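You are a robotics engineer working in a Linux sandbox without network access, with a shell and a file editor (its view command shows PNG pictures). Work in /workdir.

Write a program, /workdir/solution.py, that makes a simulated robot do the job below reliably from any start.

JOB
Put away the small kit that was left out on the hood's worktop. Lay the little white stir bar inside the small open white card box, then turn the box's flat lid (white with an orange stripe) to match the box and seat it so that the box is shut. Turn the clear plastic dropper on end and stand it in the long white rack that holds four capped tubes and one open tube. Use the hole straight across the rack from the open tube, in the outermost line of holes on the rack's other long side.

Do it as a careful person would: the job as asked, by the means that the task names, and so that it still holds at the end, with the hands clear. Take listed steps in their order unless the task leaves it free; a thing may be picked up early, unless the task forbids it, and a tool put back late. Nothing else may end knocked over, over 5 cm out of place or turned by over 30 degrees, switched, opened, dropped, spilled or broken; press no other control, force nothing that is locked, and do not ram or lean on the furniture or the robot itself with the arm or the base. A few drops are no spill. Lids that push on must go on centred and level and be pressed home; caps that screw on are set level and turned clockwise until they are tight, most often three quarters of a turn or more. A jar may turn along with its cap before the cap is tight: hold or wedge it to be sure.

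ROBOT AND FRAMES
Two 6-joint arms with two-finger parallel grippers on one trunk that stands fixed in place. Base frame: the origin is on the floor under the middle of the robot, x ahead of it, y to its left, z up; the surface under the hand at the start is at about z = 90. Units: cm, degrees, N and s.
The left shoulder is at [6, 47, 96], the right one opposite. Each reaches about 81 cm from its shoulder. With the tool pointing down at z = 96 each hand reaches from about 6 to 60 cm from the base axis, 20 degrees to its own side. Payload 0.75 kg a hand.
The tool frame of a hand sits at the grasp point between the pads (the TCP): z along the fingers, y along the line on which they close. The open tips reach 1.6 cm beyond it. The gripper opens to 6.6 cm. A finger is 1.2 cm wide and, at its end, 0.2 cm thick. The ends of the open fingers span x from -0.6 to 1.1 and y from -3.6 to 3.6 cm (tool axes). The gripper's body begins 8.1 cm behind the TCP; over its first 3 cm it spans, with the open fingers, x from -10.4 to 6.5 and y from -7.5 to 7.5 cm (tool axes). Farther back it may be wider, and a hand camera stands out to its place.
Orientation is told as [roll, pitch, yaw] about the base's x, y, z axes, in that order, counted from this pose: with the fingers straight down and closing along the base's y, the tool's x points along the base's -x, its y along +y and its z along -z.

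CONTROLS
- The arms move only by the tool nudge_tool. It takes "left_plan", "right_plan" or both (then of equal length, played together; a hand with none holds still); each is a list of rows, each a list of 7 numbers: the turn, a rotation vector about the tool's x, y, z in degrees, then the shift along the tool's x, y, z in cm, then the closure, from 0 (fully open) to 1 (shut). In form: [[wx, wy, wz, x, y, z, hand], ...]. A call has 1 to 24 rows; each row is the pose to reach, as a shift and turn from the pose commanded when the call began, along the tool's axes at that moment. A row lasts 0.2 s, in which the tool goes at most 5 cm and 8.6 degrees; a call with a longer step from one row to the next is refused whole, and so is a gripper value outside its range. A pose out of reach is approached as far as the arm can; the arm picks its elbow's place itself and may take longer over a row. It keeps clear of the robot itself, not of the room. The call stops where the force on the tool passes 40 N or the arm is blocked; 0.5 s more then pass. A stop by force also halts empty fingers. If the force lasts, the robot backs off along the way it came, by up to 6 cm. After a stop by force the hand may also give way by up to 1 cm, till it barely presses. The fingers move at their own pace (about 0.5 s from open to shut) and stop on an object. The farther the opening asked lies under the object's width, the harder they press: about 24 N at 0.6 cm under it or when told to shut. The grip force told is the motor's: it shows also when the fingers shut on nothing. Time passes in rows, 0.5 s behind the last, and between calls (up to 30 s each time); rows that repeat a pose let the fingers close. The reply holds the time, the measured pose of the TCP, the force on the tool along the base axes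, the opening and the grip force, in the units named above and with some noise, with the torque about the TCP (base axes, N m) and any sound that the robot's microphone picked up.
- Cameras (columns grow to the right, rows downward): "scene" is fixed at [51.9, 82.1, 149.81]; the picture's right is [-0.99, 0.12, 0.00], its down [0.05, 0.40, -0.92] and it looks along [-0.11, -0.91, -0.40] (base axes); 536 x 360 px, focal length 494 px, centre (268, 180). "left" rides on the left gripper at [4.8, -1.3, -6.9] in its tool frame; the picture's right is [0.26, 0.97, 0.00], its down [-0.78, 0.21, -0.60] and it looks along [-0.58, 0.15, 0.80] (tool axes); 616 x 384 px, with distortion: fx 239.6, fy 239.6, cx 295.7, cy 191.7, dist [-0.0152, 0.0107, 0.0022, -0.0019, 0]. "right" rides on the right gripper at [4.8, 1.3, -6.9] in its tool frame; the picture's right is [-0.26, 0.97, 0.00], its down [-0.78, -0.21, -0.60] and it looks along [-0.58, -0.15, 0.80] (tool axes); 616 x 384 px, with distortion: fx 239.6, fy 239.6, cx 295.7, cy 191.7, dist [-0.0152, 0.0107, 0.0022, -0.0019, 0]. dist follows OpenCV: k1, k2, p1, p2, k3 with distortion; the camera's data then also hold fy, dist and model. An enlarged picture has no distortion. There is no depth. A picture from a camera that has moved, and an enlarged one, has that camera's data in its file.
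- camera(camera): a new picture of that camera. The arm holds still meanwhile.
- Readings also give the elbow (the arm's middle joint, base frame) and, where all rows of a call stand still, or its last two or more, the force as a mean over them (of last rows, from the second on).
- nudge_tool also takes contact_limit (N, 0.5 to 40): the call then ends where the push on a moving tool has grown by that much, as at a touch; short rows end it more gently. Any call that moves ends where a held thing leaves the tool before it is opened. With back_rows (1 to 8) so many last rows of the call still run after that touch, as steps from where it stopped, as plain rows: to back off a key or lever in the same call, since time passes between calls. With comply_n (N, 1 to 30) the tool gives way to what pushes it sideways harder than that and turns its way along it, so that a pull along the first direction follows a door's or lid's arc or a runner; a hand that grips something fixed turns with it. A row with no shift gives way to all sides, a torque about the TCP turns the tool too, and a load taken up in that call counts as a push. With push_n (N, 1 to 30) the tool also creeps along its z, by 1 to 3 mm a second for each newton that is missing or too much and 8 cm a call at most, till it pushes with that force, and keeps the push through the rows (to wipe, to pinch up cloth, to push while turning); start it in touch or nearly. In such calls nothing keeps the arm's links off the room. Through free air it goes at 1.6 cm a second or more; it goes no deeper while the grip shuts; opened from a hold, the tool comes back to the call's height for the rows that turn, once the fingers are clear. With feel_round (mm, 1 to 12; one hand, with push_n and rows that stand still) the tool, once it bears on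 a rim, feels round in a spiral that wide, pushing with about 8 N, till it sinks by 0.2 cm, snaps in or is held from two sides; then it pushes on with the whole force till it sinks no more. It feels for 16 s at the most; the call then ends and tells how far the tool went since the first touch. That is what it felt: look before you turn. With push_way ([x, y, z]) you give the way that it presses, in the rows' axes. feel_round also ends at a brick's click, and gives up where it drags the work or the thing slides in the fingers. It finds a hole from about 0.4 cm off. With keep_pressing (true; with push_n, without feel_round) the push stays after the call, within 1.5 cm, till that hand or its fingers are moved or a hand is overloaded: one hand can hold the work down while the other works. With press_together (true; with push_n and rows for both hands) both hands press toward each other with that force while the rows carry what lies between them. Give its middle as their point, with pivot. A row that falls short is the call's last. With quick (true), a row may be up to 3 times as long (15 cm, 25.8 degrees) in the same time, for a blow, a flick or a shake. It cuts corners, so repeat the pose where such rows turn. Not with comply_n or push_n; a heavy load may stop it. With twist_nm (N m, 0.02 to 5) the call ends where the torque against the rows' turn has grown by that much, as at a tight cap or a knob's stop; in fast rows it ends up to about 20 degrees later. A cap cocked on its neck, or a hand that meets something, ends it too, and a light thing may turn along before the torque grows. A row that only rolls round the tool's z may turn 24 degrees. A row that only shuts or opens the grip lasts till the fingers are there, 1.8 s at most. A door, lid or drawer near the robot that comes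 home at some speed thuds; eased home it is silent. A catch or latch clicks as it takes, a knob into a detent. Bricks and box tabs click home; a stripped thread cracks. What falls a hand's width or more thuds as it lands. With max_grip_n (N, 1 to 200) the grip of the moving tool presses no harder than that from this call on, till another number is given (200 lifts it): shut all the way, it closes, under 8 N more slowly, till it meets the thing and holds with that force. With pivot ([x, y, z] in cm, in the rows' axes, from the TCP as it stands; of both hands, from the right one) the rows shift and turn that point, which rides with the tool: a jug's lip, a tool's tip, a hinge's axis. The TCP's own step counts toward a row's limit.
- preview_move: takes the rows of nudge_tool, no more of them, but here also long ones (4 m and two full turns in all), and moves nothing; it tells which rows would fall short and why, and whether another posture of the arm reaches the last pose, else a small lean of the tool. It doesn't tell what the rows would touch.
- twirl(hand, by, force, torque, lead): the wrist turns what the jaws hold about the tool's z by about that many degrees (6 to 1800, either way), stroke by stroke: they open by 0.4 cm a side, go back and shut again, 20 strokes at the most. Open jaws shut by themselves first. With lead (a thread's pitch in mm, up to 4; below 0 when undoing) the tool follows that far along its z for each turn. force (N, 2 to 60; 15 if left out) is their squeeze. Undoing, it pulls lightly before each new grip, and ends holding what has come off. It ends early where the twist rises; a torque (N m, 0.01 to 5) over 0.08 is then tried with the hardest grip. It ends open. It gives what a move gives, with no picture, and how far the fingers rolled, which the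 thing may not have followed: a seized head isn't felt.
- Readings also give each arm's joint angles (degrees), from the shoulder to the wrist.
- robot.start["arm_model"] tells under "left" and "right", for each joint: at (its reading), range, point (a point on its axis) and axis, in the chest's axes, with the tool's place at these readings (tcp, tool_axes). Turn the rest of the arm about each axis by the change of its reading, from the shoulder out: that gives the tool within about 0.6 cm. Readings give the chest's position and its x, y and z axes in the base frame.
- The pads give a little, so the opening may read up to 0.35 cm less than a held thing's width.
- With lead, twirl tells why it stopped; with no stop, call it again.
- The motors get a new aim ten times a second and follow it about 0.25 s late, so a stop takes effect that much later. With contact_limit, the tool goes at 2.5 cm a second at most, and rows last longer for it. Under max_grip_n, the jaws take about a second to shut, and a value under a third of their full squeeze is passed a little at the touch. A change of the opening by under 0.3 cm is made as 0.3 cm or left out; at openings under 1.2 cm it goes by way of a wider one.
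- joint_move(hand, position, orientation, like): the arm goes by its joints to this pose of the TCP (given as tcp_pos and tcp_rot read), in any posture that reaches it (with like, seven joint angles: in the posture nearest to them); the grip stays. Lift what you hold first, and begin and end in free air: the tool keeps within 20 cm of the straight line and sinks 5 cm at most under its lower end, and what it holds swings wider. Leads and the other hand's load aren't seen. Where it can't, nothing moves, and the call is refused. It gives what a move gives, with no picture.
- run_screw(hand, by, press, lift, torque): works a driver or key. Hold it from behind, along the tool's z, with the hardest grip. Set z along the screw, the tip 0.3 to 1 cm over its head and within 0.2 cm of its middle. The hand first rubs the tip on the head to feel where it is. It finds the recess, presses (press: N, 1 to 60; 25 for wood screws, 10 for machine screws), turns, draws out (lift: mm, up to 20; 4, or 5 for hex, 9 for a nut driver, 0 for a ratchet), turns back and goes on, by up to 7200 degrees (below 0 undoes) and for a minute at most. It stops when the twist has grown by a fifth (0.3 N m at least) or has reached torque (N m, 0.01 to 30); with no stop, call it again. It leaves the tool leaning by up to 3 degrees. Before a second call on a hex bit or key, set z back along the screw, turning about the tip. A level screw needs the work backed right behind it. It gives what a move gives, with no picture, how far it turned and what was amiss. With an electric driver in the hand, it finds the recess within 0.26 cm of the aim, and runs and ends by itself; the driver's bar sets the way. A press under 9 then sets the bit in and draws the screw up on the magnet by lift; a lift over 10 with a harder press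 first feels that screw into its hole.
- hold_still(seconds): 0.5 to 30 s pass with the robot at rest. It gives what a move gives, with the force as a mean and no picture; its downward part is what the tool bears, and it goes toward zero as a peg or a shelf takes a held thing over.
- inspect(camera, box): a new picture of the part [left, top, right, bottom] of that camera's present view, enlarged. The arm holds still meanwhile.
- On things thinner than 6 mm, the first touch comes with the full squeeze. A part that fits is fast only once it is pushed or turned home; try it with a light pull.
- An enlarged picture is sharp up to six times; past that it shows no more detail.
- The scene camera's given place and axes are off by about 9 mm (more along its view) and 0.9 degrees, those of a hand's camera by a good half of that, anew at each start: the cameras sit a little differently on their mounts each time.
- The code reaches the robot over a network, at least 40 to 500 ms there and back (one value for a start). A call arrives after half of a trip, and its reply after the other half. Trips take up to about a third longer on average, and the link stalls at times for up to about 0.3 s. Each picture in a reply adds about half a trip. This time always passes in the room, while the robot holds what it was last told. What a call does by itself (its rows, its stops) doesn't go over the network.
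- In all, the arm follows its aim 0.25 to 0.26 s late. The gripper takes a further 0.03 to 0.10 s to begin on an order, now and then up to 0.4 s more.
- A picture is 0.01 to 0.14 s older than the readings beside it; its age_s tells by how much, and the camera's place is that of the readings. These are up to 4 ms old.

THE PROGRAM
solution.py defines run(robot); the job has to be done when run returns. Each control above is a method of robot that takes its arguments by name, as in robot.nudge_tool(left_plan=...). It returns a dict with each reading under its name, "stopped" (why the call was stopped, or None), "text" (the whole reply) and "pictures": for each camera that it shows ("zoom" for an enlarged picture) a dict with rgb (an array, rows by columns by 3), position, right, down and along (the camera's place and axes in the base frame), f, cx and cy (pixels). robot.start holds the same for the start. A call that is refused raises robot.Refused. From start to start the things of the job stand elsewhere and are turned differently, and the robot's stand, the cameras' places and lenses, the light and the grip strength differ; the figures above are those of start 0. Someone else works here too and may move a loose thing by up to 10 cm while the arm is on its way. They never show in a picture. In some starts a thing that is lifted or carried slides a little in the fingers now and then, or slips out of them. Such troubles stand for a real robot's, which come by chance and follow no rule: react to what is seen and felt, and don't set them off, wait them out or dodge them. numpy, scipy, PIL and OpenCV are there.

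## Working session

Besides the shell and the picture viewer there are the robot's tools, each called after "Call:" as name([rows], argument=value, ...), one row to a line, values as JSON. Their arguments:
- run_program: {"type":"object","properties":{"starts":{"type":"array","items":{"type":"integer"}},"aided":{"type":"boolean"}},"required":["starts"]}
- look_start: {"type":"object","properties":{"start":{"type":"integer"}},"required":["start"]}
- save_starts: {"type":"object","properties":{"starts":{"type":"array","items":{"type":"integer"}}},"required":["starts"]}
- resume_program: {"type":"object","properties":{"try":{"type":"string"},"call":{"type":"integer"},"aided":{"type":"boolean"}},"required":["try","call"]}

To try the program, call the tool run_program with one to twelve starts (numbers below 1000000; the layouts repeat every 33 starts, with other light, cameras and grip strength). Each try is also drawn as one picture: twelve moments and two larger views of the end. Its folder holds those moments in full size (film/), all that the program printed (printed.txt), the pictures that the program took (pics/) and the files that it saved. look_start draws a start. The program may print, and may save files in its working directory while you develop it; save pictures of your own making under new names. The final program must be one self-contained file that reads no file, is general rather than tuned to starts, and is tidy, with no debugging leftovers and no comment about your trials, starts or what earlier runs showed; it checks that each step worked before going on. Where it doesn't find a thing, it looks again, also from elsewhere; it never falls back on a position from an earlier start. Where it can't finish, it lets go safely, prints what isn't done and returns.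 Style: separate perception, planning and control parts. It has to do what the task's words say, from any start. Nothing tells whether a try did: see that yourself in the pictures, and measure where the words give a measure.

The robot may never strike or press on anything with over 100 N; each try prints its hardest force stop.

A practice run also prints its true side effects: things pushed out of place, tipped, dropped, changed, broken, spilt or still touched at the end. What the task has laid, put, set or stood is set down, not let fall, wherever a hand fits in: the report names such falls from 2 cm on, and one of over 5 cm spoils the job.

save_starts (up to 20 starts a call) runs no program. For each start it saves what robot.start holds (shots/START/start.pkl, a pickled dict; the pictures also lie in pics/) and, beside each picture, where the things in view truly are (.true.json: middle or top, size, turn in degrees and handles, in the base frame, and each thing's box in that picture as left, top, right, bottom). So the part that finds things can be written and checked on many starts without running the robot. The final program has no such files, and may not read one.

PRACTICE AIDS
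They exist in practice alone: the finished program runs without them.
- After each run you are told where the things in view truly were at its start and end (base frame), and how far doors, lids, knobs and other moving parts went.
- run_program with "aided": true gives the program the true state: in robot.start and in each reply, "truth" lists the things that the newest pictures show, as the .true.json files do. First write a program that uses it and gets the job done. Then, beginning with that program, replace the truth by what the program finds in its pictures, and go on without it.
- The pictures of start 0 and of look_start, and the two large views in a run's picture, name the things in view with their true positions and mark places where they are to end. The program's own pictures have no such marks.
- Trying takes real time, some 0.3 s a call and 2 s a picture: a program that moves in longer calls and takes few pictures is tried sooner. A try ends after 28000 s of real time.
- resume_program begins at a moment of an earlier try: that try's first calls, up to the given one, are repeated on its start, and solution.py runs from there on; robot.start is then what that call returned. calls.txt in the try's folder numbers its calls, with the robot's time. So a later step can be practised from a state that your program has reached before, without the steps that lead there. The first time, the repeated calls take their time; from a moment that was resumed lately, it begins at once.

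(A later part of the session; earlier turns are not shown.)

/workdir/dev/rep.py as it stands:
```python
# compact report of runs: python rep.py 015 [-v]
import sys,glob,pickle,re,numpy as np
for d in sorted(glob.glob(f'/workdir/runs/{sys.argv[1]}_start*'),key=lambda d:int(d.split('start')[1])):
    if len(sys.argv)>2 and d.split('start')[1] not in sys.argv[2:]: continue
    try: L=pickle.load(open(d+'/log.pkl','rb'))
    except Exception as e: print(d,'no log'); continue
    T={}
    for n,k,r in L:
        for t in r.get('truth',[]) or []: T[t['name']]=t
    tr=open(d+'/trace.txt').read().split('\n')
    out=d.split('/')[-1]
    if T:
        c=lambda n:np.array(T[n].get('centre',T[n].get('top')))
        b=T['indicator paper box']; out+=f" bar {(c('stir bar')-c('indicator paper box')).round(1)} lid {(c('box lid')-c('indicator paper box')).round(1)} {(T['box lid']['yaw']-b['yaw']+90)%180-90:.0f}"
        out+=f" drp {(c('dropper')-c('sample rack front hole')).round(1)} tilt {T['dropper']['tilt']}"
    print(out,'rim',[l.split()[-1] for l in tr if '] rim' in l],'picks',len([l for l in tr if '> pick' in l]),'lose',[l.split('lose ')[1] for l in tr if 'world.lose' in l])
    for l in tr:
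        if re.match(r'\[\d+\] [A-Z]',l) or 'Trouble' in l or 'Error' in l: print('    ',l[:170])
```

Call:
run_program(starts=[16,25,4,14], aided=true)

```text
start 16: the program ran to its end; ended at 407 s after 275 calls; force stops 0; side effects: dropper is still touched; picture: runs/015_start16/film.png
truly, at the start (base frame, cm): stir bar middle [37.2, -13.3, 90.5], turned -77.0 degrees; indicator paper box middle [47.8, -19.7, 91.3], turned 33.0 degrees; dropper middle [54.2, -6.2, 90.7], turned 76.0 degrees; sample rack front hole top [65.2, -16.5, 90.5], turned -92.0 degrees; heat knob middle [37.9, -31.5, 96.6], turned to 0.0 degrees (shut 0.0, open 270.0); thermometer middle [49.8, -36.4, 116.6], turned -135.0 degrees; large flask middle [49.8, -36.0, 110.1], turned -104.0 degrees; stir knob middle [37.9, -41.0, 96.6], turned to 90.0 degrees (shut 0.0, open 270.0); hotplate stirrer middle [46.3, -36.2, 115.0], turned -90.0 degrees; box lid middle [43.0, -5.0, 90.1], turned -90.0 degrees; small beaker middle [65.0, 41.0, 93.6], turned -125.0 degrees; teaspoon middle [63.5, 60.5, 90.7], turned -84.0 degrees; battery balance tare key middle [70.1, 49.0, 93.6], slid to -0.0 (shut 0.0, open 0.2); rubber stopper middle [66.0, 17.0, 103.7], turned -60.0 degrees; mixer switch middle [70.1, 27.6, 92.9], turned to -11.0 degrees (shut -11.0, open 11.0); medium beaker middle [68.0, 73.0, 94.8], turned -62.0 degrees
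truly, at the end (base frame, cm): indicator paper box middle [47.8, -19.7, 91.3], turned 33.0 degrees; dropper middle [66.2, -15.8, 105.5], turned -147.0 degrees; sample rack front hole top [65.2, -16.5, 90.5], turned -91.0 degrees; tube cap middle [70.9, -18.6, 99.9], turned -120.0 degrees; tube cap middle [70.8, -20.5, 99.9], turned -105.0 degrees; tube cap middle [70.8, -22.4, 99.9], turned -70.0 degrees; tube cap middle [70.7, -24.3, 99.9], turned -115.0 degrees; sample tube middle [70.9, -18.6, 95.3], turned -120.0 degrees; blank tube middle [70.9, -16.7, 94.5], turned -90.0 degrees; sample tube middle [70.8, -20.5, 95.3], turned -105.0 degrees; sample tube middle [70.8, -22.4, 95.3], turned -70.0 degrees; sample tube middle [70.7, -24.3, 95.3], turned -115.0 degrees; sample rack middle [68.1, -15.7, 92.6], turned -91.0 degrees; box lid middle [47.8, -19.7, 92.9], turned -147.0 degrees; hotplate cord middle [82.1, -27.9, 91.7]; large flask middle [49.8, -36.0, 110.1], turned -104.0 degrees
truly, parts that move: heat knob turns from 0 (shut) to 270 (open) degrees: 0 at the start, 0 to 0 on the way, 0 at the end; stir knob turns from 0 (shut) to 270 (open) degrees: 90 at the start, 90 to 90 on the way, 90 at the end; battery balance tare key slides from 0 (shut) to 2 (open) mm: -0 at the start, -0 to -0 on the way, -0 at the end; mixer switch turns from -11 (shut) to 11 (open) degrees: -11 at the start, -11 to -11 on the way, -11 at the end
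Traceback (most recent call last):
  File "solution.py", line 2059, in run
    try: _run(_L)
         ~~~~^^^^
  File "solution.py", line 2019, in run
    job.attempt(step)
    ~~~~~~~~~~~^^^^^^
  File "solution.py", line 2012, in attempt
    raise Trouble("it failed again and again")
<run_path>.Trouble: it failed again and again

[112] Trying again: the lid has not taken hold.
[191] Trying again: the hand was held up on its way down.
[212] Trying again: the hand was held up on its way down.
[231] Trying again: the hand was held up on its way down.
[253] Trying again: the hand was held up on its way down.
[273] Trying again: the hand was held up on its way down.
[275] Traceback (most recent call last):
  File "solution.py", line 2059, in run
    try: _run(_L)
         ~~~~^^^^
  File "solution.py", line 2019,  cpu 31s calls 276

start 25: the program ran to its end; ended at 400 s after 250 calls; force stops 0; side effects: ph box/cap is still touched; picture: runs/015_start25/film.png
truly, at the start (base frame, cm): stir bar middle [33.8, -10.2, 90.5], turned 108.0 degrees; indicator paper box middle [43.0, -5.5, 91.3], turned 87.0 degrees; dropper middle [44.8, -18.8, 90.7], turned 166.0 degrees; sample rack front hole top [60.2, -16.5, 90.5], turned -92.0 degrees; thermometer middle [44.8, -36.4, 116.6], turned -135.0 degrees; heat knob middle [32.9, -31.5, 96.6], turned to 0.0 degrees (shut 0.0, open 270.0); large flask middle [44.8, -36.0, 110.1], turned -104.0 degrees; stir knob middle [32.9, -41.0, 96.6], turned to 90.0 degrees (shut 0.0, open 270.0); hotplate stirrer middle [41.3, -36.2, 115.0], turned -90.0 degrees; box lid middle [38.0, -5.0, 90.1], turned -90.0 degrees; small beaker middle [60.0, 41.0, 93.6], turned -125.0 degrees; teaspoon middle [58.5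, 60.5, 90.7], turned -84.0 degrees; battery balance tare key middle [65.1, 49.0, 93.6], slid to -0.0 (shut 0.0, open 0.2); tube cap middle [65.7, -24.3, 99.9], turned -115.0 degrees; tube cap middle [65.8, -22.4, 99.9], turned -70.0 degrees; tube cap middle [65.8, -20.5, 99.9], turned -105.0 degrees
truly, at the end (base frame, cm): stir bar middle [44.8, -6.8, 90.9], turned 87.0 degrees; indicator paper box middle [45.0, -5.8, 91.3], turned 87.0 degrees; sample rack front hole top [60.2, -16.5, 90.5], turned -92.0 degrees; box lid middle [47.1, -6.1, 96.4], turned -93.0 degrees; sample rack middle [63.1, -15.7, 92.6], turned -92.0 degrees; blank tube middle [65.9, -16.7, 94.5], turned -90.0 degrees; sample tube middle [65.9, -18.6, 95.3], turned -120.0 degrees; tube cap middle [65.9, -18.6, 99.9], turned -120.0 degrees; tube cap middle [65.8, -20.5, 99.9], turned -105.0 degrees; tube cap middle [65.8, -22.4, 99.9], turned -70.0 degrees; tube cap middle [65.7, -24.3, 99.9], turned -115.0 degrees; small flask middle [61.0, 17.0, 96.8], turned -60.0 degrees; rubber stopper middle [61.0, 17.0, 103.7], turned -60.0 degrees; hotplate stirrer middle [41.3, -36.2, 115.0], turned -90.0 degrees; large flask middle [44.8, -36.0, 110.1], turned -104.0 degrees; thermometer middle [44.8, -36.4, 116.6], turned -135.0 degrees
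truly, parts that move: heat knob turns from 0 (shut) to 270 (open) degrees: 0 at the start, 0 to 0 on the way, 0 at the end; stir knob turns from 0 (shut) to 270 (open) degrees: 90 at the start, 90 to 90 on the way, 90 at the end; battery balance tare key slides from 0 (shut) to 2 (open) mm: -0 at the start, -0 to -0 on the way, -0 at the end
Traceback (most recent call last):
  File "solution.py", line 2059, in run
    try: _run(_L)
         ~~~~^^^^
  File "solution.py", line 2019, in run
    job.attempt(step)
    ~~~~~~~~~~~^^^^^^
  File "solution.py", line 2012, in attempt
    raise Trouble("it failed again and again")
<run_path>.Trouble: it failed again and again

[152] Trying again: the lid has not taken hold.
[177] Trying again: the lid has not taken hold.
[199] Trying again: the lid has not taken hold.
[221] Trying again: the lid has not taken hold.
[248] Trying again: the lid has not taken hold.
[250] Traceback (most recent call last):
  File "solution.py", line 2059, in run
    try: _run(_L)
         ~~~~^^^^
  File "solution.py", line 2019,  cpu 46s calls 251

start 4: the program ran to its end; ended at 410 s after 248 calls; force stops 0; side effects: none; picture: runs/015_start4/film.png
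truly, at the start (base frame, cm): stir bar middle [47.1, -18.7, 90.5], turned 174.0 degrees; indicator paper box middle [46.5, -8.7, 91.3], turned 61.0 degrees; dropper middle [57.3, -9.8, 90.7], turned -95.0 degrees; sample rack front hole top [70.2, -11.5, 90.5], turned -92.0 degrees; heat knob middle [42.9, -26.5, 96.6], turned to 0.0 degrees (shut 0.0, open 270.0); stir knob middle [42.9, -36.0, 96.6], turned to 90.0 degrees (shut 0.0, open 270.0); large flask middle [54.8, -31.0, 110.1], turned -104.0 degrees; thermometer middle [54.8, -31.4, 116.6], turned -135.0 degrees; box lid middle [48.0, 0.0, 90.1], turned -90.0 degrees; hotplate stirrer middle [51.3, -31.2, 115.0], turned -90.0 degrees
truly, at the end (base frame, cm): indicator paper box middle [49.4, -13.2, 91.3], turned 62.0 degrees; dropper middle [70.7, -10.2, 97.8], turned -89.0 degrees; sample rack front hole top [70.6, -11.5, 90.5], turned -92.0 degrees; stir knob middle [42.9, -36.0, 96.6], turned to 90.0 degrees (shut 0.0, open 270.0); heat knob middle [42.9, -26.5, 96.6], turned to 0.0 degrees (shut 0.0, open 270.0); large flask middle [54.8, -31.0, 110.1], turned -104.0 degrees; thermometer middle [54.8, -31.4, 116.6], turned -135.0 degrees; hotplate stirrer middle [51.3, -31.2, 115.0], turned -90.0 degrees
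truly, parts that move: heat knob turns from 0 (shut) to 270 (open) degrees: 0 at the start, 0 to 0 on the way, 0 at the end; stir knob turns from 0 (shut) to 270 (open) degrees: 90 at the start, 90 to 90 on the way, 90 at the end; stand clamp jaw turns from 0 (shut) to 55 (open) degrees: 0.3 at the start, 0.3 to 0.3 on the way, 0.3 at the end
[202] Trying again: the hand was held up on its way down. cpu 33s calls 249

start 14: the program ran to its end; ended at 387 s after 202 calls; force stops 0; side effects: none; picture: runs/015_start14/film.png
truly, at the start (base frame, cm): stir bar middle [42.6, -10.4, 90.5], turned 34.0 degrees; indicator paper box middle [33.7, -1.7, 91.4], turned 138.0 degrees; dropper middle [45.6, 6.0, 90.7], turned 78.0 degrees; sample rack front hole top [60.2, -1.5, 90.5], turned -92.0 degrees; funnel clamp middle [38.7, -62.1, 111.0], turned -131.0 degrees; funnel adaptor middle [41.2, -59.3, 107.9], turned -131.0 degrees; filter funnel middle [41.5, -58.8, 118.7], turned -104.0 degrees; filter flask middle [41.9, -58.6, 99.6], turned -131.0 degrees; spare hose middle [33.0, -76.2, 89.1]; box lid middle [38.0, 10.0, 90.1], turned -90.0 degrees; pliers middle [37.4, -84.0, 90.7], turned 178.0 degrees; rubber stopper middle [61.0, 32.0, 103.7], turned -60.0 degrees; retort stand middle [42.9, -56.5, 121.0], turned -90.0 degrees; pliers handle middle [36.3, -86.8, 90.6], turned to 0.0 degrees (shut 0.0, open 24.0); small flask middle [61.0, 32.0, 96.8], turned -60.0 degrees; spout cap middle [51.5, -91.4, 103.2], turned -172.0 degrees
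truly, at the end (base frame, cm): indicator paper box middle [33.8, -1.7, 91.4], turned 138.0 degrees; dropper middle [58.7, -1.8, 97.7], turned 24.0 degrees; sample rack front hole top [60.2, -1.5, 90.5], turned -92.0 degrees; stir knob middle [32.9, -26.0, 96.6], turned to 90.0 degrees (shut 0.0, open 270.0); heat knob middle [32.9, -16.5, 96.6], turned to 0.0 degrees (shut 0.0, open 270.0); hotplate power switch middle [39.9, -29.3, 92.9], turned to 11.0 degrees (shut -11.0, open 11.0); funnel clamp middle [38.7, -62.1, 111.0], turned -131.0 degrees; funnel adaptor middle [41.2, -59.3, 107.9], turned -131.0 degrees; filter funnel middle [41.5, -58.8, 118.7], turned -104.0 degrees; thermometer middle [44.8, -21.4, 116.6], turned -130.0 degrees; large flask middle [45.1, -20.9, 110.1], turned -103.0 degrees; hotplate stirrer middle [41.3, -21.2, 115.0], turned -90.0 degrees; filter flask middle [41.9, -58.6, 99.6], turned -131.0 degrees; retort stand middle [42.9, -56.5, 121.0], turned -90.0 degrees
truly, parts that move: pliers handle turns from 0 (shut) to 24 (open) degrees: 0 at the start, 0 to 0 on the way, 0 at the end; cold water valve turns from 0 (shut) to 180 (open) degrees: 180 at the start, 180 to 180 on the way, 180 at the end; air valve turns from 0 (shut) to 180 (open) degrees: -0 at the start, -0 to -0 on the way, -0 at the end; nitrogen valve turns from 0 (shut) to 180 (open) degrees: -0 at the start, -0 to -0 on the way, -0 at the end; stir knob turns from 0 (shut) to 270 (open) degrees: 90 at the start, 90 to 90 on the way, 90 at the end; heat knob turns from 0 (shut) to 270 (open) degrees: 0 at the start, 0 to 0 on the way, 0 at the end; hotplate power switch turns from -11 (shut) to 11 (open) degrees: 11 at the start, 11 to 11 on the way, 11 at the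 end
 cpu 29s calls 203
```

```bash
cd /workdir && ls && wc -l src/* dev/* && python dev/rep.py 015 | head -150
```

```text
dev
pics
runs
shots
solution.py
src
start0
tmp
     11 src/p0_head.py
    145 src/p1_geometry.py
    234 src/p2_picture.py
    466 src/p3_shapes.py
    238 src/p4_world.py
    396 src/p5_planning.py
    191 src/p6_control.py
    325 src/p7_job.py
      0 dev/__pycache__
      8 dev/an1.py
     56 dev/an2.py
      4 dev/an3.py
     10 dev/an4.py
      7 dev/an5.py
      5 dev/build.py
     25 dev/common.py
      5 dev/devrun.py
     18 dev/fing.py
     71 dev/fing2.py
     21 dev/geo1.py
     47 dev/kin0.py
      7 dev/lib.py
     17 dev/map.py
     10 dev/mm.py
      2 dev/model.py
     19 dev/mont.py
     26 dev/ovl.py
     18 dev/rep.py
     51 dev/rob.py
     32 dev/scenecal.py
     90 dev/sfm.py
     15 dev/summ.py
     12 dev/t1.py
     21 dev/t10.py
     10 dev/t11.py
      7 dev/t12.py
     20 dev/t13.py
     17 dev/t14.py
     25 dev/t15.py
     13 dev/t16.py
     37 dev/t2.py
     40 dev/t3.py
     33 dev/t4.py
     31 dev/t5.py
     26 dev/t6.py
     32 dev/t7.py
     10 dev/t8.py
     11 dev/t9.py
     17 dev/tab.py
     41 dev/tail.py
      6 dev/v1.py
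     17 dev/viz.py
   2996 totalwc: dev/__pycache__: Is a directory
```

```bash
cd /workdir && cat src/p0_head.py src/p1_geometry.py src/p2_picture.py
```

```text
import copy
from typing import NamedTuple

import cv2
import numpy as np
from scipy.sparse.csgraph import dijkstra
from scipy.spatial.transform import Rotation


class Trouble(Exception):
    """A step did not go as planned."""
# ----------------------------------------------------------------------------------------------
# Geometry (cm and degrees; poses are 4 x 4 matrices, and most functions take stacks of them)
# ----------------------------------------------------------------------------------------------

UP = np.array([0.0, 0.0, 1.0])


def unit(v):
    v = np.asarray(v, float)
    return v / np.maximum(np.linalg.norm(v, axis=-1, keepdims=True), 1e-9)


def pose(rotation=None, position=(0.0, 0.0, 0.0)):
    rotation = np.eye(3) if rotation is None else np.asarray(rotation, float)
    position = np.asarray(position, float)
    out = np.zeros(np.broadcast_shapes(rotation.shape[:-2], position.shape[:-1]) + (4, 4))
    out[..., :3, :3], out[..., :3, 3], out[..., 3, 3] = rotation, position, 1.0
    return out


def turn(axis, angle):
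    """Rotation about the x (0), y (1) or z (2) axis."""
    angle = np.radians(angle)
    out = np.zeros(np.shape(angle) + (3, 3))
    i, j = (axis + 1) % 3, (axis + 2) % 3
    out[..., axis, axis] = 1.0
    out[..., i, i] = out[..., j, j] = np.cos(angle)
    out[..., j, i] = np.sin(angle)
    out[..., i, j] = -np.sin(angle)
    return out


def from_rotvec(vector):
    vector = np.asarray(vector, float)
    matrices = Rotation.from_rotvec(np.radians(vector).reshape(-1, 3)).as_matrix()
    return matrices.reshape(vector.shape[:-1] + (3, 3))


def to_rotvec(rotation):
    vectors = Rotation.from_matrix(np.reshape(rotation, (-1, 3, 3))).as_rotvec()
    return np.degrees(vectors).reshape(np.shape(rotation)[:-2] + (3,))


def inverse(T):
    back = np.swapaxes(T[..., :3, :3], -1, -2)
    return pose(back, -(back @ T[..., :3, 3:])[..., 0])


def apply(T, points):
    return np.asarray(points, float) @ np.swapaxes(T[..., :3, :3], -1, -2) + (
        T[..., None, :3, 3] if T.ndim > 2 else T[:3, 3])


def displaced(T, twist):
    """T shifted by twist[:3] and turned about its own origin by twist[3:], in base axes."""
    twist = np.asarray(twist, float)
    return pose(from_rotvec(twist[..., 3:]) @ T[..., :3, :3], T[..., :3, 3] + twist[..., :3])


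def shifted(T, shift):
    return pose(T[..., :3, :3], T[..., :3, 3] + shift)


def difference(A, B):
    """The twist that displaces B to A."""
    rotation = A[..., :3, :3] @ np.swapaxes(B[..., :3, :3], -1, -2)
    return np.concatenate([A[..., :3, 3] - B[..., :3, 3], to_rotvec(rotation)], -1)


def heading(vector):
    return np.degrees(np.arctan2(vector[..., 1], vector[..., 0]))


def wrap(angle, period=360.0):
    return (angle + period / 2) % period - period / 2


def grid(*ranges):
    """All combinations of the given values, one to a row."""
    return np.stack(np.meshgrid(*ranges, indexing="ij"), -1).reshape(-1, len(ranges)).astype(float)


class Kinematics:
    """One arm: waist, shoulder, elbow and a spherical wrist, with the right arm's signs."""

    JOINTS = [0, 1, 3, 4, 5, 6]

    def __init__(self, start, side):
        model = start["arm_model"][side]
        at, point, axis, limits = (np.array(model[key], float)[self.JOINTS]
                                   for key in ("at", "point", "axis", "range"))
        upper, fore, hand = point[2] - point[1], point[4] - point[2], model["tcp"] - point[4]
        self.side = side
        self.shoulder = point[1] + np.round(start["chest position"], 1)
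        self.lengths = np.linalg.norm([upper, fore, hand], axis=1)
        self.signs = np.sign([axis[0, 2], 1, 1, axis[3] @ fore, 1, axis[5] @ hand])
        self.limits = np.sort(limits * self.signs[:, None], axis=1)
        outward = turn(2, at[0] * self.signs[0])[:, 0]
        self.crank = np.degrees(np.arctan2(upper @ outward, upper[2])) - at[1]

    def joints(self, reading):
        return np.array(reading[self.side + "_joint angles"], float)[self.JOINTS] * self.signs

    def chain(self, q):
        """The elbow's place, the forearm's pose at the wrist, and the tool's pose."""
        q = np.asarray(q, float)
        waist = turn(2, q[..., 0])
        elbow = self.shoulder + self.lengths[0] * (waist @ turn(1, q[..., 1] + self.crank))[..., 2]
        fore = waist @ turn(1, q[..., 1] + q[..., 2]) @ turn(2, q[..., 3])
        wrist = elbow + self.lengths[1] * fore[..., 2]
        tool = fore @ turn(1, q[..., 4]) @ turn(2, q[..., 5])
        return elbow, pose(fore, wrist), pose(tool, wrist + self.lengths[2] * tool[..., 2])

    def forward(self, q):
        return self.chain(q)[2]

    def solve(self, T, flip=False):
        """Joint angles, elbow up, for tool poses; NaN where they are out of reach."""
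        upper, fore, hand = self.lengths
        wrist = T[..., :3, 3] - hand * T[..., :3, 2] - self.shoulder
        cosine = ((wrist ** 2).sum(-1) - upper ** 2 - fore ** 2) / (2 * upper * fore)
        bend = np.arccos(np.where(abs(cosine) < 1, cosine, np.nan))
        lean = (np.arctan2(np.hypot(wrist[..., 0], wrist[..., 1]), wrist[..., 2])
                - np.arctan2(fore * np.sin(bend), upper + fore * np.cos(bend)))
        q = [heading(wrist), np.degrees(lean) - self.crank, np.degrees(bend) + self.crank]
        M = np.swapaxes(turn(2, q[0]) @ turn(1, q[1] + q[2]), -1, -2) @ T[..., :3, :3]
        s = -1.0 if flip else 1.0
        q += [np.degrees(np.arctan2(s * M[..., 1, 2], s * M[..., 0, 2])),
              s * np.degrees(np.arccos(np.clip(M[..., 2, 2], -1, 1))),
              np.degrees(np.arctan2(s * M[..., 2, 1], -s * M[..., 2, 0]))]
        return np.stack(q, -1)

    def gravity(self, q):
        """The links' weight as a torque on each joint (N m, roughly)."""
        elbow, fore, tool = self.chain(q)
        wrist = fore[..., :3, 3]
        side = turn(2, np.asarray(q)[..., 0])[..., 1]
        weights = [(8.0, (self.shoulder + elbow) / 2), (7.5, (elbow + wrist) / 2),
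                   (9.0, (wrist + tool[..., :3, 3]) / 2)]
        joints = [(self.shoulder, side, 0), (elbow, side, 1),
                  (wrist, fore[..., :3, 2], 2), (wrist, fore[..., :3, 1], 2)]
        torques = [sum((np.cross(at - origin, -w * UP) * axis).sum(-1) for w, at in weights[first:])
                   for origin, axis, first in joints]
        none = np.zeros_like(torques[0])
        return np.stack([none, *torques, none], -1) / 100
# ----------------------------------------------------------------------------------------------
# Perception 1: pictures, and straight edges in them
# ----------------------------------------------------------------------------------------------

NOWHERE = -3e4


class Picture:
    """One picture with its lens. `told` is the camera's pose as read, `pose` the best estimate."""

    def __init__(self, data):
        self.rgb = data["rgb"].astype(np.float32)
        self.height, self.width = self.rgb.shape[:2]
        self.focal = np.array([data["f"], data.get("fy", data["f"])], float)
        self.centre = np.array([data["cx"], data["cy"]], float) - 0.5
        self.distortion = np.array(data.get("dist", np.zeros(5)), float)
        axes = np.stack([data["right"], data["down"], data["along"]], 1)
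        self.told = pose(Rotation.from_matrix(axes).as_matrix(), data["position"])
        self.pose = self.told
        self.view = None
        self.channels = {}
        dark = self.channel("bright") < 0.4 * np.percentile(self.channel("bright"), 80)
        dark = (dark & (np.ptp(self.rgb, axis=2) < 40)).astype(np.uint8)
        dark = cv2.morphologyEx(dark, cv2.MORPH_OPEN, np.ones((5, 5)))
        self.free = 1.0 - cv2.dilate(dark, np.ones((5, 5))).astype(np.float32)

    def without(self, clouds):
        """A copy in which the outlines of these point clouds count as hidden."""
        other = copy.copy(self)
        other.free = self.free.copy()
        for cloud in clouds:
            pixels = self.project(cloud)
            pixels = pixels[pixels[:, 0] > NOWHERE]
            if len(pixels) > 2:
                cv2.fillConvexPoly(other.free, cv2.convexHull(np.rint(pixels).astype(np.int32)), 0)
        return other

    @property
    def eye(self):
        return self.pose[:3, 3]

    def channel(self, name):
        if name not in self.channels:
            r, g, b = cv2.split(cv2.GaussianBlur(self.rgb, (0, 0), 0.7))
            self.channels[name] = {
                "bright": lambda: (r + g + b) / 3,
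                "warm": lambda: (r + g) / 2 - b,
                "pale": lambda: (r + g + b) / 3 + 2 * ((r + g) / 2 - b),
                "orange": lambda: np.minimum(r - b, 2.5 * (g - b)),
                "red": lambda: r - np.maximum(g, b),
                "blue": lambda: b - np.maximum(r, g),
                "cyan": lambda: np.minimum(g, b) - r,
            }[name]()
        return self.channels[name]

    def plane(self, points):
        """Points of the room on the camera's ideal image plane."""
        local = (np.asarray(points, float) - self.eye) @ self.pose[:3, :3]
        return local[..., :2] / np.where(local[..., 2:] > 0.5, local[..., 2:], np.nan)

    def pixel(self, plane):
        k1, k2, p1, p2, k3 = self.distortion
        x, y = plane[..., 0], plane[..., 1]
        r2 = x * x + y * y
        gain = 1 + r2 * (k1 + r2 * (k2 + r2 * k3))
        bent = np.stack([x * gain + 2 * p1 * x * y + p2 * (r2 + 2 * x * x),
                         y * gain + p1 * (r2 + 2 * y * y) + 2 * p2 * x * y], -1)
        return np.where(r2[..., None] < 6, bent * self.focal + self.centre, NOWHERE)

    def unbend(self, pixels):
        lens = np.array([[self.focal[0], 0, self.centre[0]], [0, self.focal[1], self.centre[1]],
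                         [0, 0, 1]])
        pixels = np.asarray(pixels, float)
        return cv2.undistortPoints(pixels.reshape(-1, 1, 2), lens,
                                   self.distortion).reshape(pixels.shape)

    def project(self, points):
        return self.pixel(self.plane(points))

    def rays(self, plane):
        return unit(np.concatenate([plane, np.ones_like(plane[..., :1])], -1) @ self.pose[:3, :3].T)

    def at_height(self, pixels, height):
        """Where the pixels' rays meet a level plane; NaN for those that do not go down."""
        rays = self.rays(self.unbend(pixels))
        fall = np.where(rays[..., 2:] < -0.05, rays[..., 2:], np.nan)
        return self.eye + rays * (height - self.eye[2]) / fall

    def scale(self, points):
        """Pixels to the cm at these points."""
        depth = (np.asarray(points, float) - self.eye) @ self.pose[:3, 2]
        return self.focal[0] / np.maximum(depth, 0.5)

    def sample(self, image, pixels, outside=None):
        flat = np.reshape(pixels, (-1, 2)).astype(np.float32)
        count = len(flat)
        flat = np.resize(flat, (-(-count // 1024), 1024, 2))
        border = cv2.BORDER_REPLICATE if outside is None else cv2.BORDER_CONSTANT
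        values = cv2.remap(image, flat, None, cv2.INTER_LINEAR, borderMode=border,
                           borderValue=outside or 0)
        return values.ravel()[:count].reshape(np.shape(pixels)[:-1])

    def shows(self, points):
        """Which points lie inside the picture and not behind the dark parts of the robot."""
        return self.sample(self.free, self.project(points), outside=0) > 0.99


class Edge(NamedTuple):
    """A straight edge of a model: the channel falls from `inside` of it to `outside`."""
    start: np.ndarray
    end: np.ndarray
    outward: np.ndarray
    channel: str = "bright"
    slack: float = 0.02
    ridge: float = 0.0
    reach: float = 1.0

    def moved(self, T):
        return self._replace(start=apply(T, self.start), end=apply(T, self.end),
                             outward=T[:3, :3] @ self.outward)


class Marks(NamedTuple):
    """Measurements: each point is seen on the image line through `seen` across `normal`."""
    points: np.ndarray
    seen: np.ndarray
    normal: np.ndarray
    sigma: np.ndarray

    @staticmethod
    def join(parts):
        empty = Marks(np.zeros((0, 3)), np.zeros((0, 2)), np.zeros((0, 2)), np.zeros(0))
        return Marks(*map(np.concatenate, zip(empty, *parts)))

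    def moved(self, T):
        return self._replace(points=apply(T, self.points))

    def residuals(self, camera, T):
        """Misfit in sigmas, and its derivative by a twist of the thing about its origin."""
        world = apply(T, self.points)
        local = (world - camera[:3, 3]) @ camera[:3, :3]
        plane = local[:, :2] / local[:, 2:]
        slope = np.c_[self.normal, -(self.normal * plane).sum(1)] / local[:, 2:]
        slope = slope @ camera[:3, :3].T / self.sigma[:, None]
        misfit = ((plane - self.seen) * self.normal).sum(1) / self.sigma
        return misfit, np.c_[slope, np.radians(np.cross(world - T[:3, 3], slope))]


def edge_samples(picture, edge, count):
    """Points along an edge, their places on the image plane, and its outward normal there."""
    points = edge.start + np.linspace(0.06, 0.94, count)[:, None] * (edge.end - edge.start)
    plane = picture.plane(points)
    along = unit(plane[-1] - plane[0])
    normal = np.array([along[1], -along[0]])
    middle = points[count // 2]
    outward = picture.plane(middle + 0.05 * edge.outward) - picture.plane(middle)
    return points, plane, normal * (1.0 if normal @ outward >= 0 else -1.0)


def measure_edge(picture, edge, reach, masked=True):
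    """Find an edge within `reach` pixels of where it is expected: (Marks, contrast) or None."""
    count, step, focal = 24, 0.5, picture.focal[0]
    points, plane, normal = edge_samples(picture, edge, count)
    if not np.isfinite(plane).all() or np.linalg.norm(plane[-1] - plane[0]) * focal < 1:
        return None
    scale = picture.scale(points).mean()
    arm = max(2, round(edge.ridge * scale / step)) if edge.ridge else 2
    span = int(np.ceil(reach / step)) + 1
    offsets = np.arange(-span - arm, span + arm + 1) * step
    across = plane[:, None] + offsets[:, None] / focal * normal
    spacing = (plane[1] - plane[0]) / 3
    pixels = picture.pixel(across + np.arange(-1, 2)[:, None, None, None] * spacing)
    profile = picture.sample(picture.channel(edge.channel), pixels).mean(0)
    before, here, after = profile[:, :-2 * arm], profile[:, arm:-arm], profile[:, 2 * arm:]
    response = here - (before + after) / 2 if edge.ridge else before - after
    mask = picture.free if masked else np.ones_like(picture.free)
    usable = picture.sample(mask, pixels[1][:, arm:-arm], outside=0) > 0.99
    if usable.any(1).sum() < 6:
        return None
    response = np.where(usable, response, 0.0)

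    # The line with the most support, then each sample's own peak beside that line.
    where = np.linspace(0, 1, count)
    ends = grid(np.arange(1, 2 * span), np.arange(1, 2 * span))
    ends = ends[abs(ends[:, 0] - ends[:, 1]) <= max(4, span)]
    lines = np.rint(ends[:, :1] + (ends[:, 1:] - ends[:, :1]) * where).astype(int)
    support = np.sqrt(np.maximum(response, 0))[np.arange(count), lines].sum(1)
    line = lines[np.argmax(support * (1 - 0.15 * ((ends - span) ** 2).mean(1) / span ** 2))]
    rows = np.arange(count)[:, None]
    near = np.clip(line[:, None] + np.arange(-2, 3), 1, 2 * span - 1)
    peak = near[rows[:, 0], response[rows, near].argmax(1)]
    low, top, high = response[rows, peak[:, None] + np.arange(-1, 2)].T
    good = usable[rows, peak[:, None] + np.arange(-1, 2)].all(1)
    good &= (top >= np.maximum(low, high)) & (top > 1.5)
    if good.sum() < 6:
        return None
    good &= top > 0.3 * np.median(top[good])
    found = (peak - span + 0.5 * (low - high) / np.minimum(low - 2 * top + high, -1e-3)) * step
    basis = np.c_[np.ones(count), (plane - plane[0]) @ unit(plane[-1] - plane[0]) * focal]
    for limit in (1.0, 0.7, 0.7):
        if good.sum() < max(6, 0.45 * usable.any(1).sum()):
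            return None
        fitted = basis @ np.linalg.lstsq(basis[good], found[good], rcond=None)[0]
        good &= abs(found - fitted) < limit
    if good.sum() < 5:
        return None
    kept = np.flatnonzero(good)
    kept = kept[[len(kept) // 8, -1 - len(kept) // 8]]
    scatter = np.std((found - fitted)[good])
    sigma = np.hypot(np.hypot(0.12, 0.5 * scatter), edge.slack * scale) / focal
    marks = Marks(points[kept], plane[kept] + fitted[kept, None] / focal * normal,
                  np.tile(normal, (2, 1)), np.full(2, sigma))
    return marks, float(np.median(top[good]))


def blobs(picture, channel, level, least):
    """Connected patches of a colour, each as an array of pixels."""
    mask = (picture.channel(channel) > level).astype(np.uint8)
    count, labels, stats, _ = cv2.connectedComponentsWithStats(mask)
    return [np.argwhere(labels == i)[:, ::-1].astype(float)
            for i in range(1, count) if stats[i, cv2.CC_STAT_AREA] >= least]


def fit_pose(marks, camera, T, sigma, axes=np.eye(3)):
    """The pose near T that suits the marks; `sigma` says how free it is along and about `axes`."""
    freedom = np.kron(np.eye(2), axes) * np.asarray(sigma, float)
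    x = np.zeros(6)
    for soft in (20.0, 8.0, 3.0, 2.0, 2.0):
        misfit, slope = marks.residuals(camera, displaced(T, freedom @ x))
        slope = slope @ freedom
        weight = 1 / (1 + (misfit / soft) ** 2)
        x -= np.linalg.solve(slope.T @ (slope * weight[:, None]) + np.eye(6),
                             slope.T @ (misfit * weight) + x)
    return displaced(T, freedom @ x)
```

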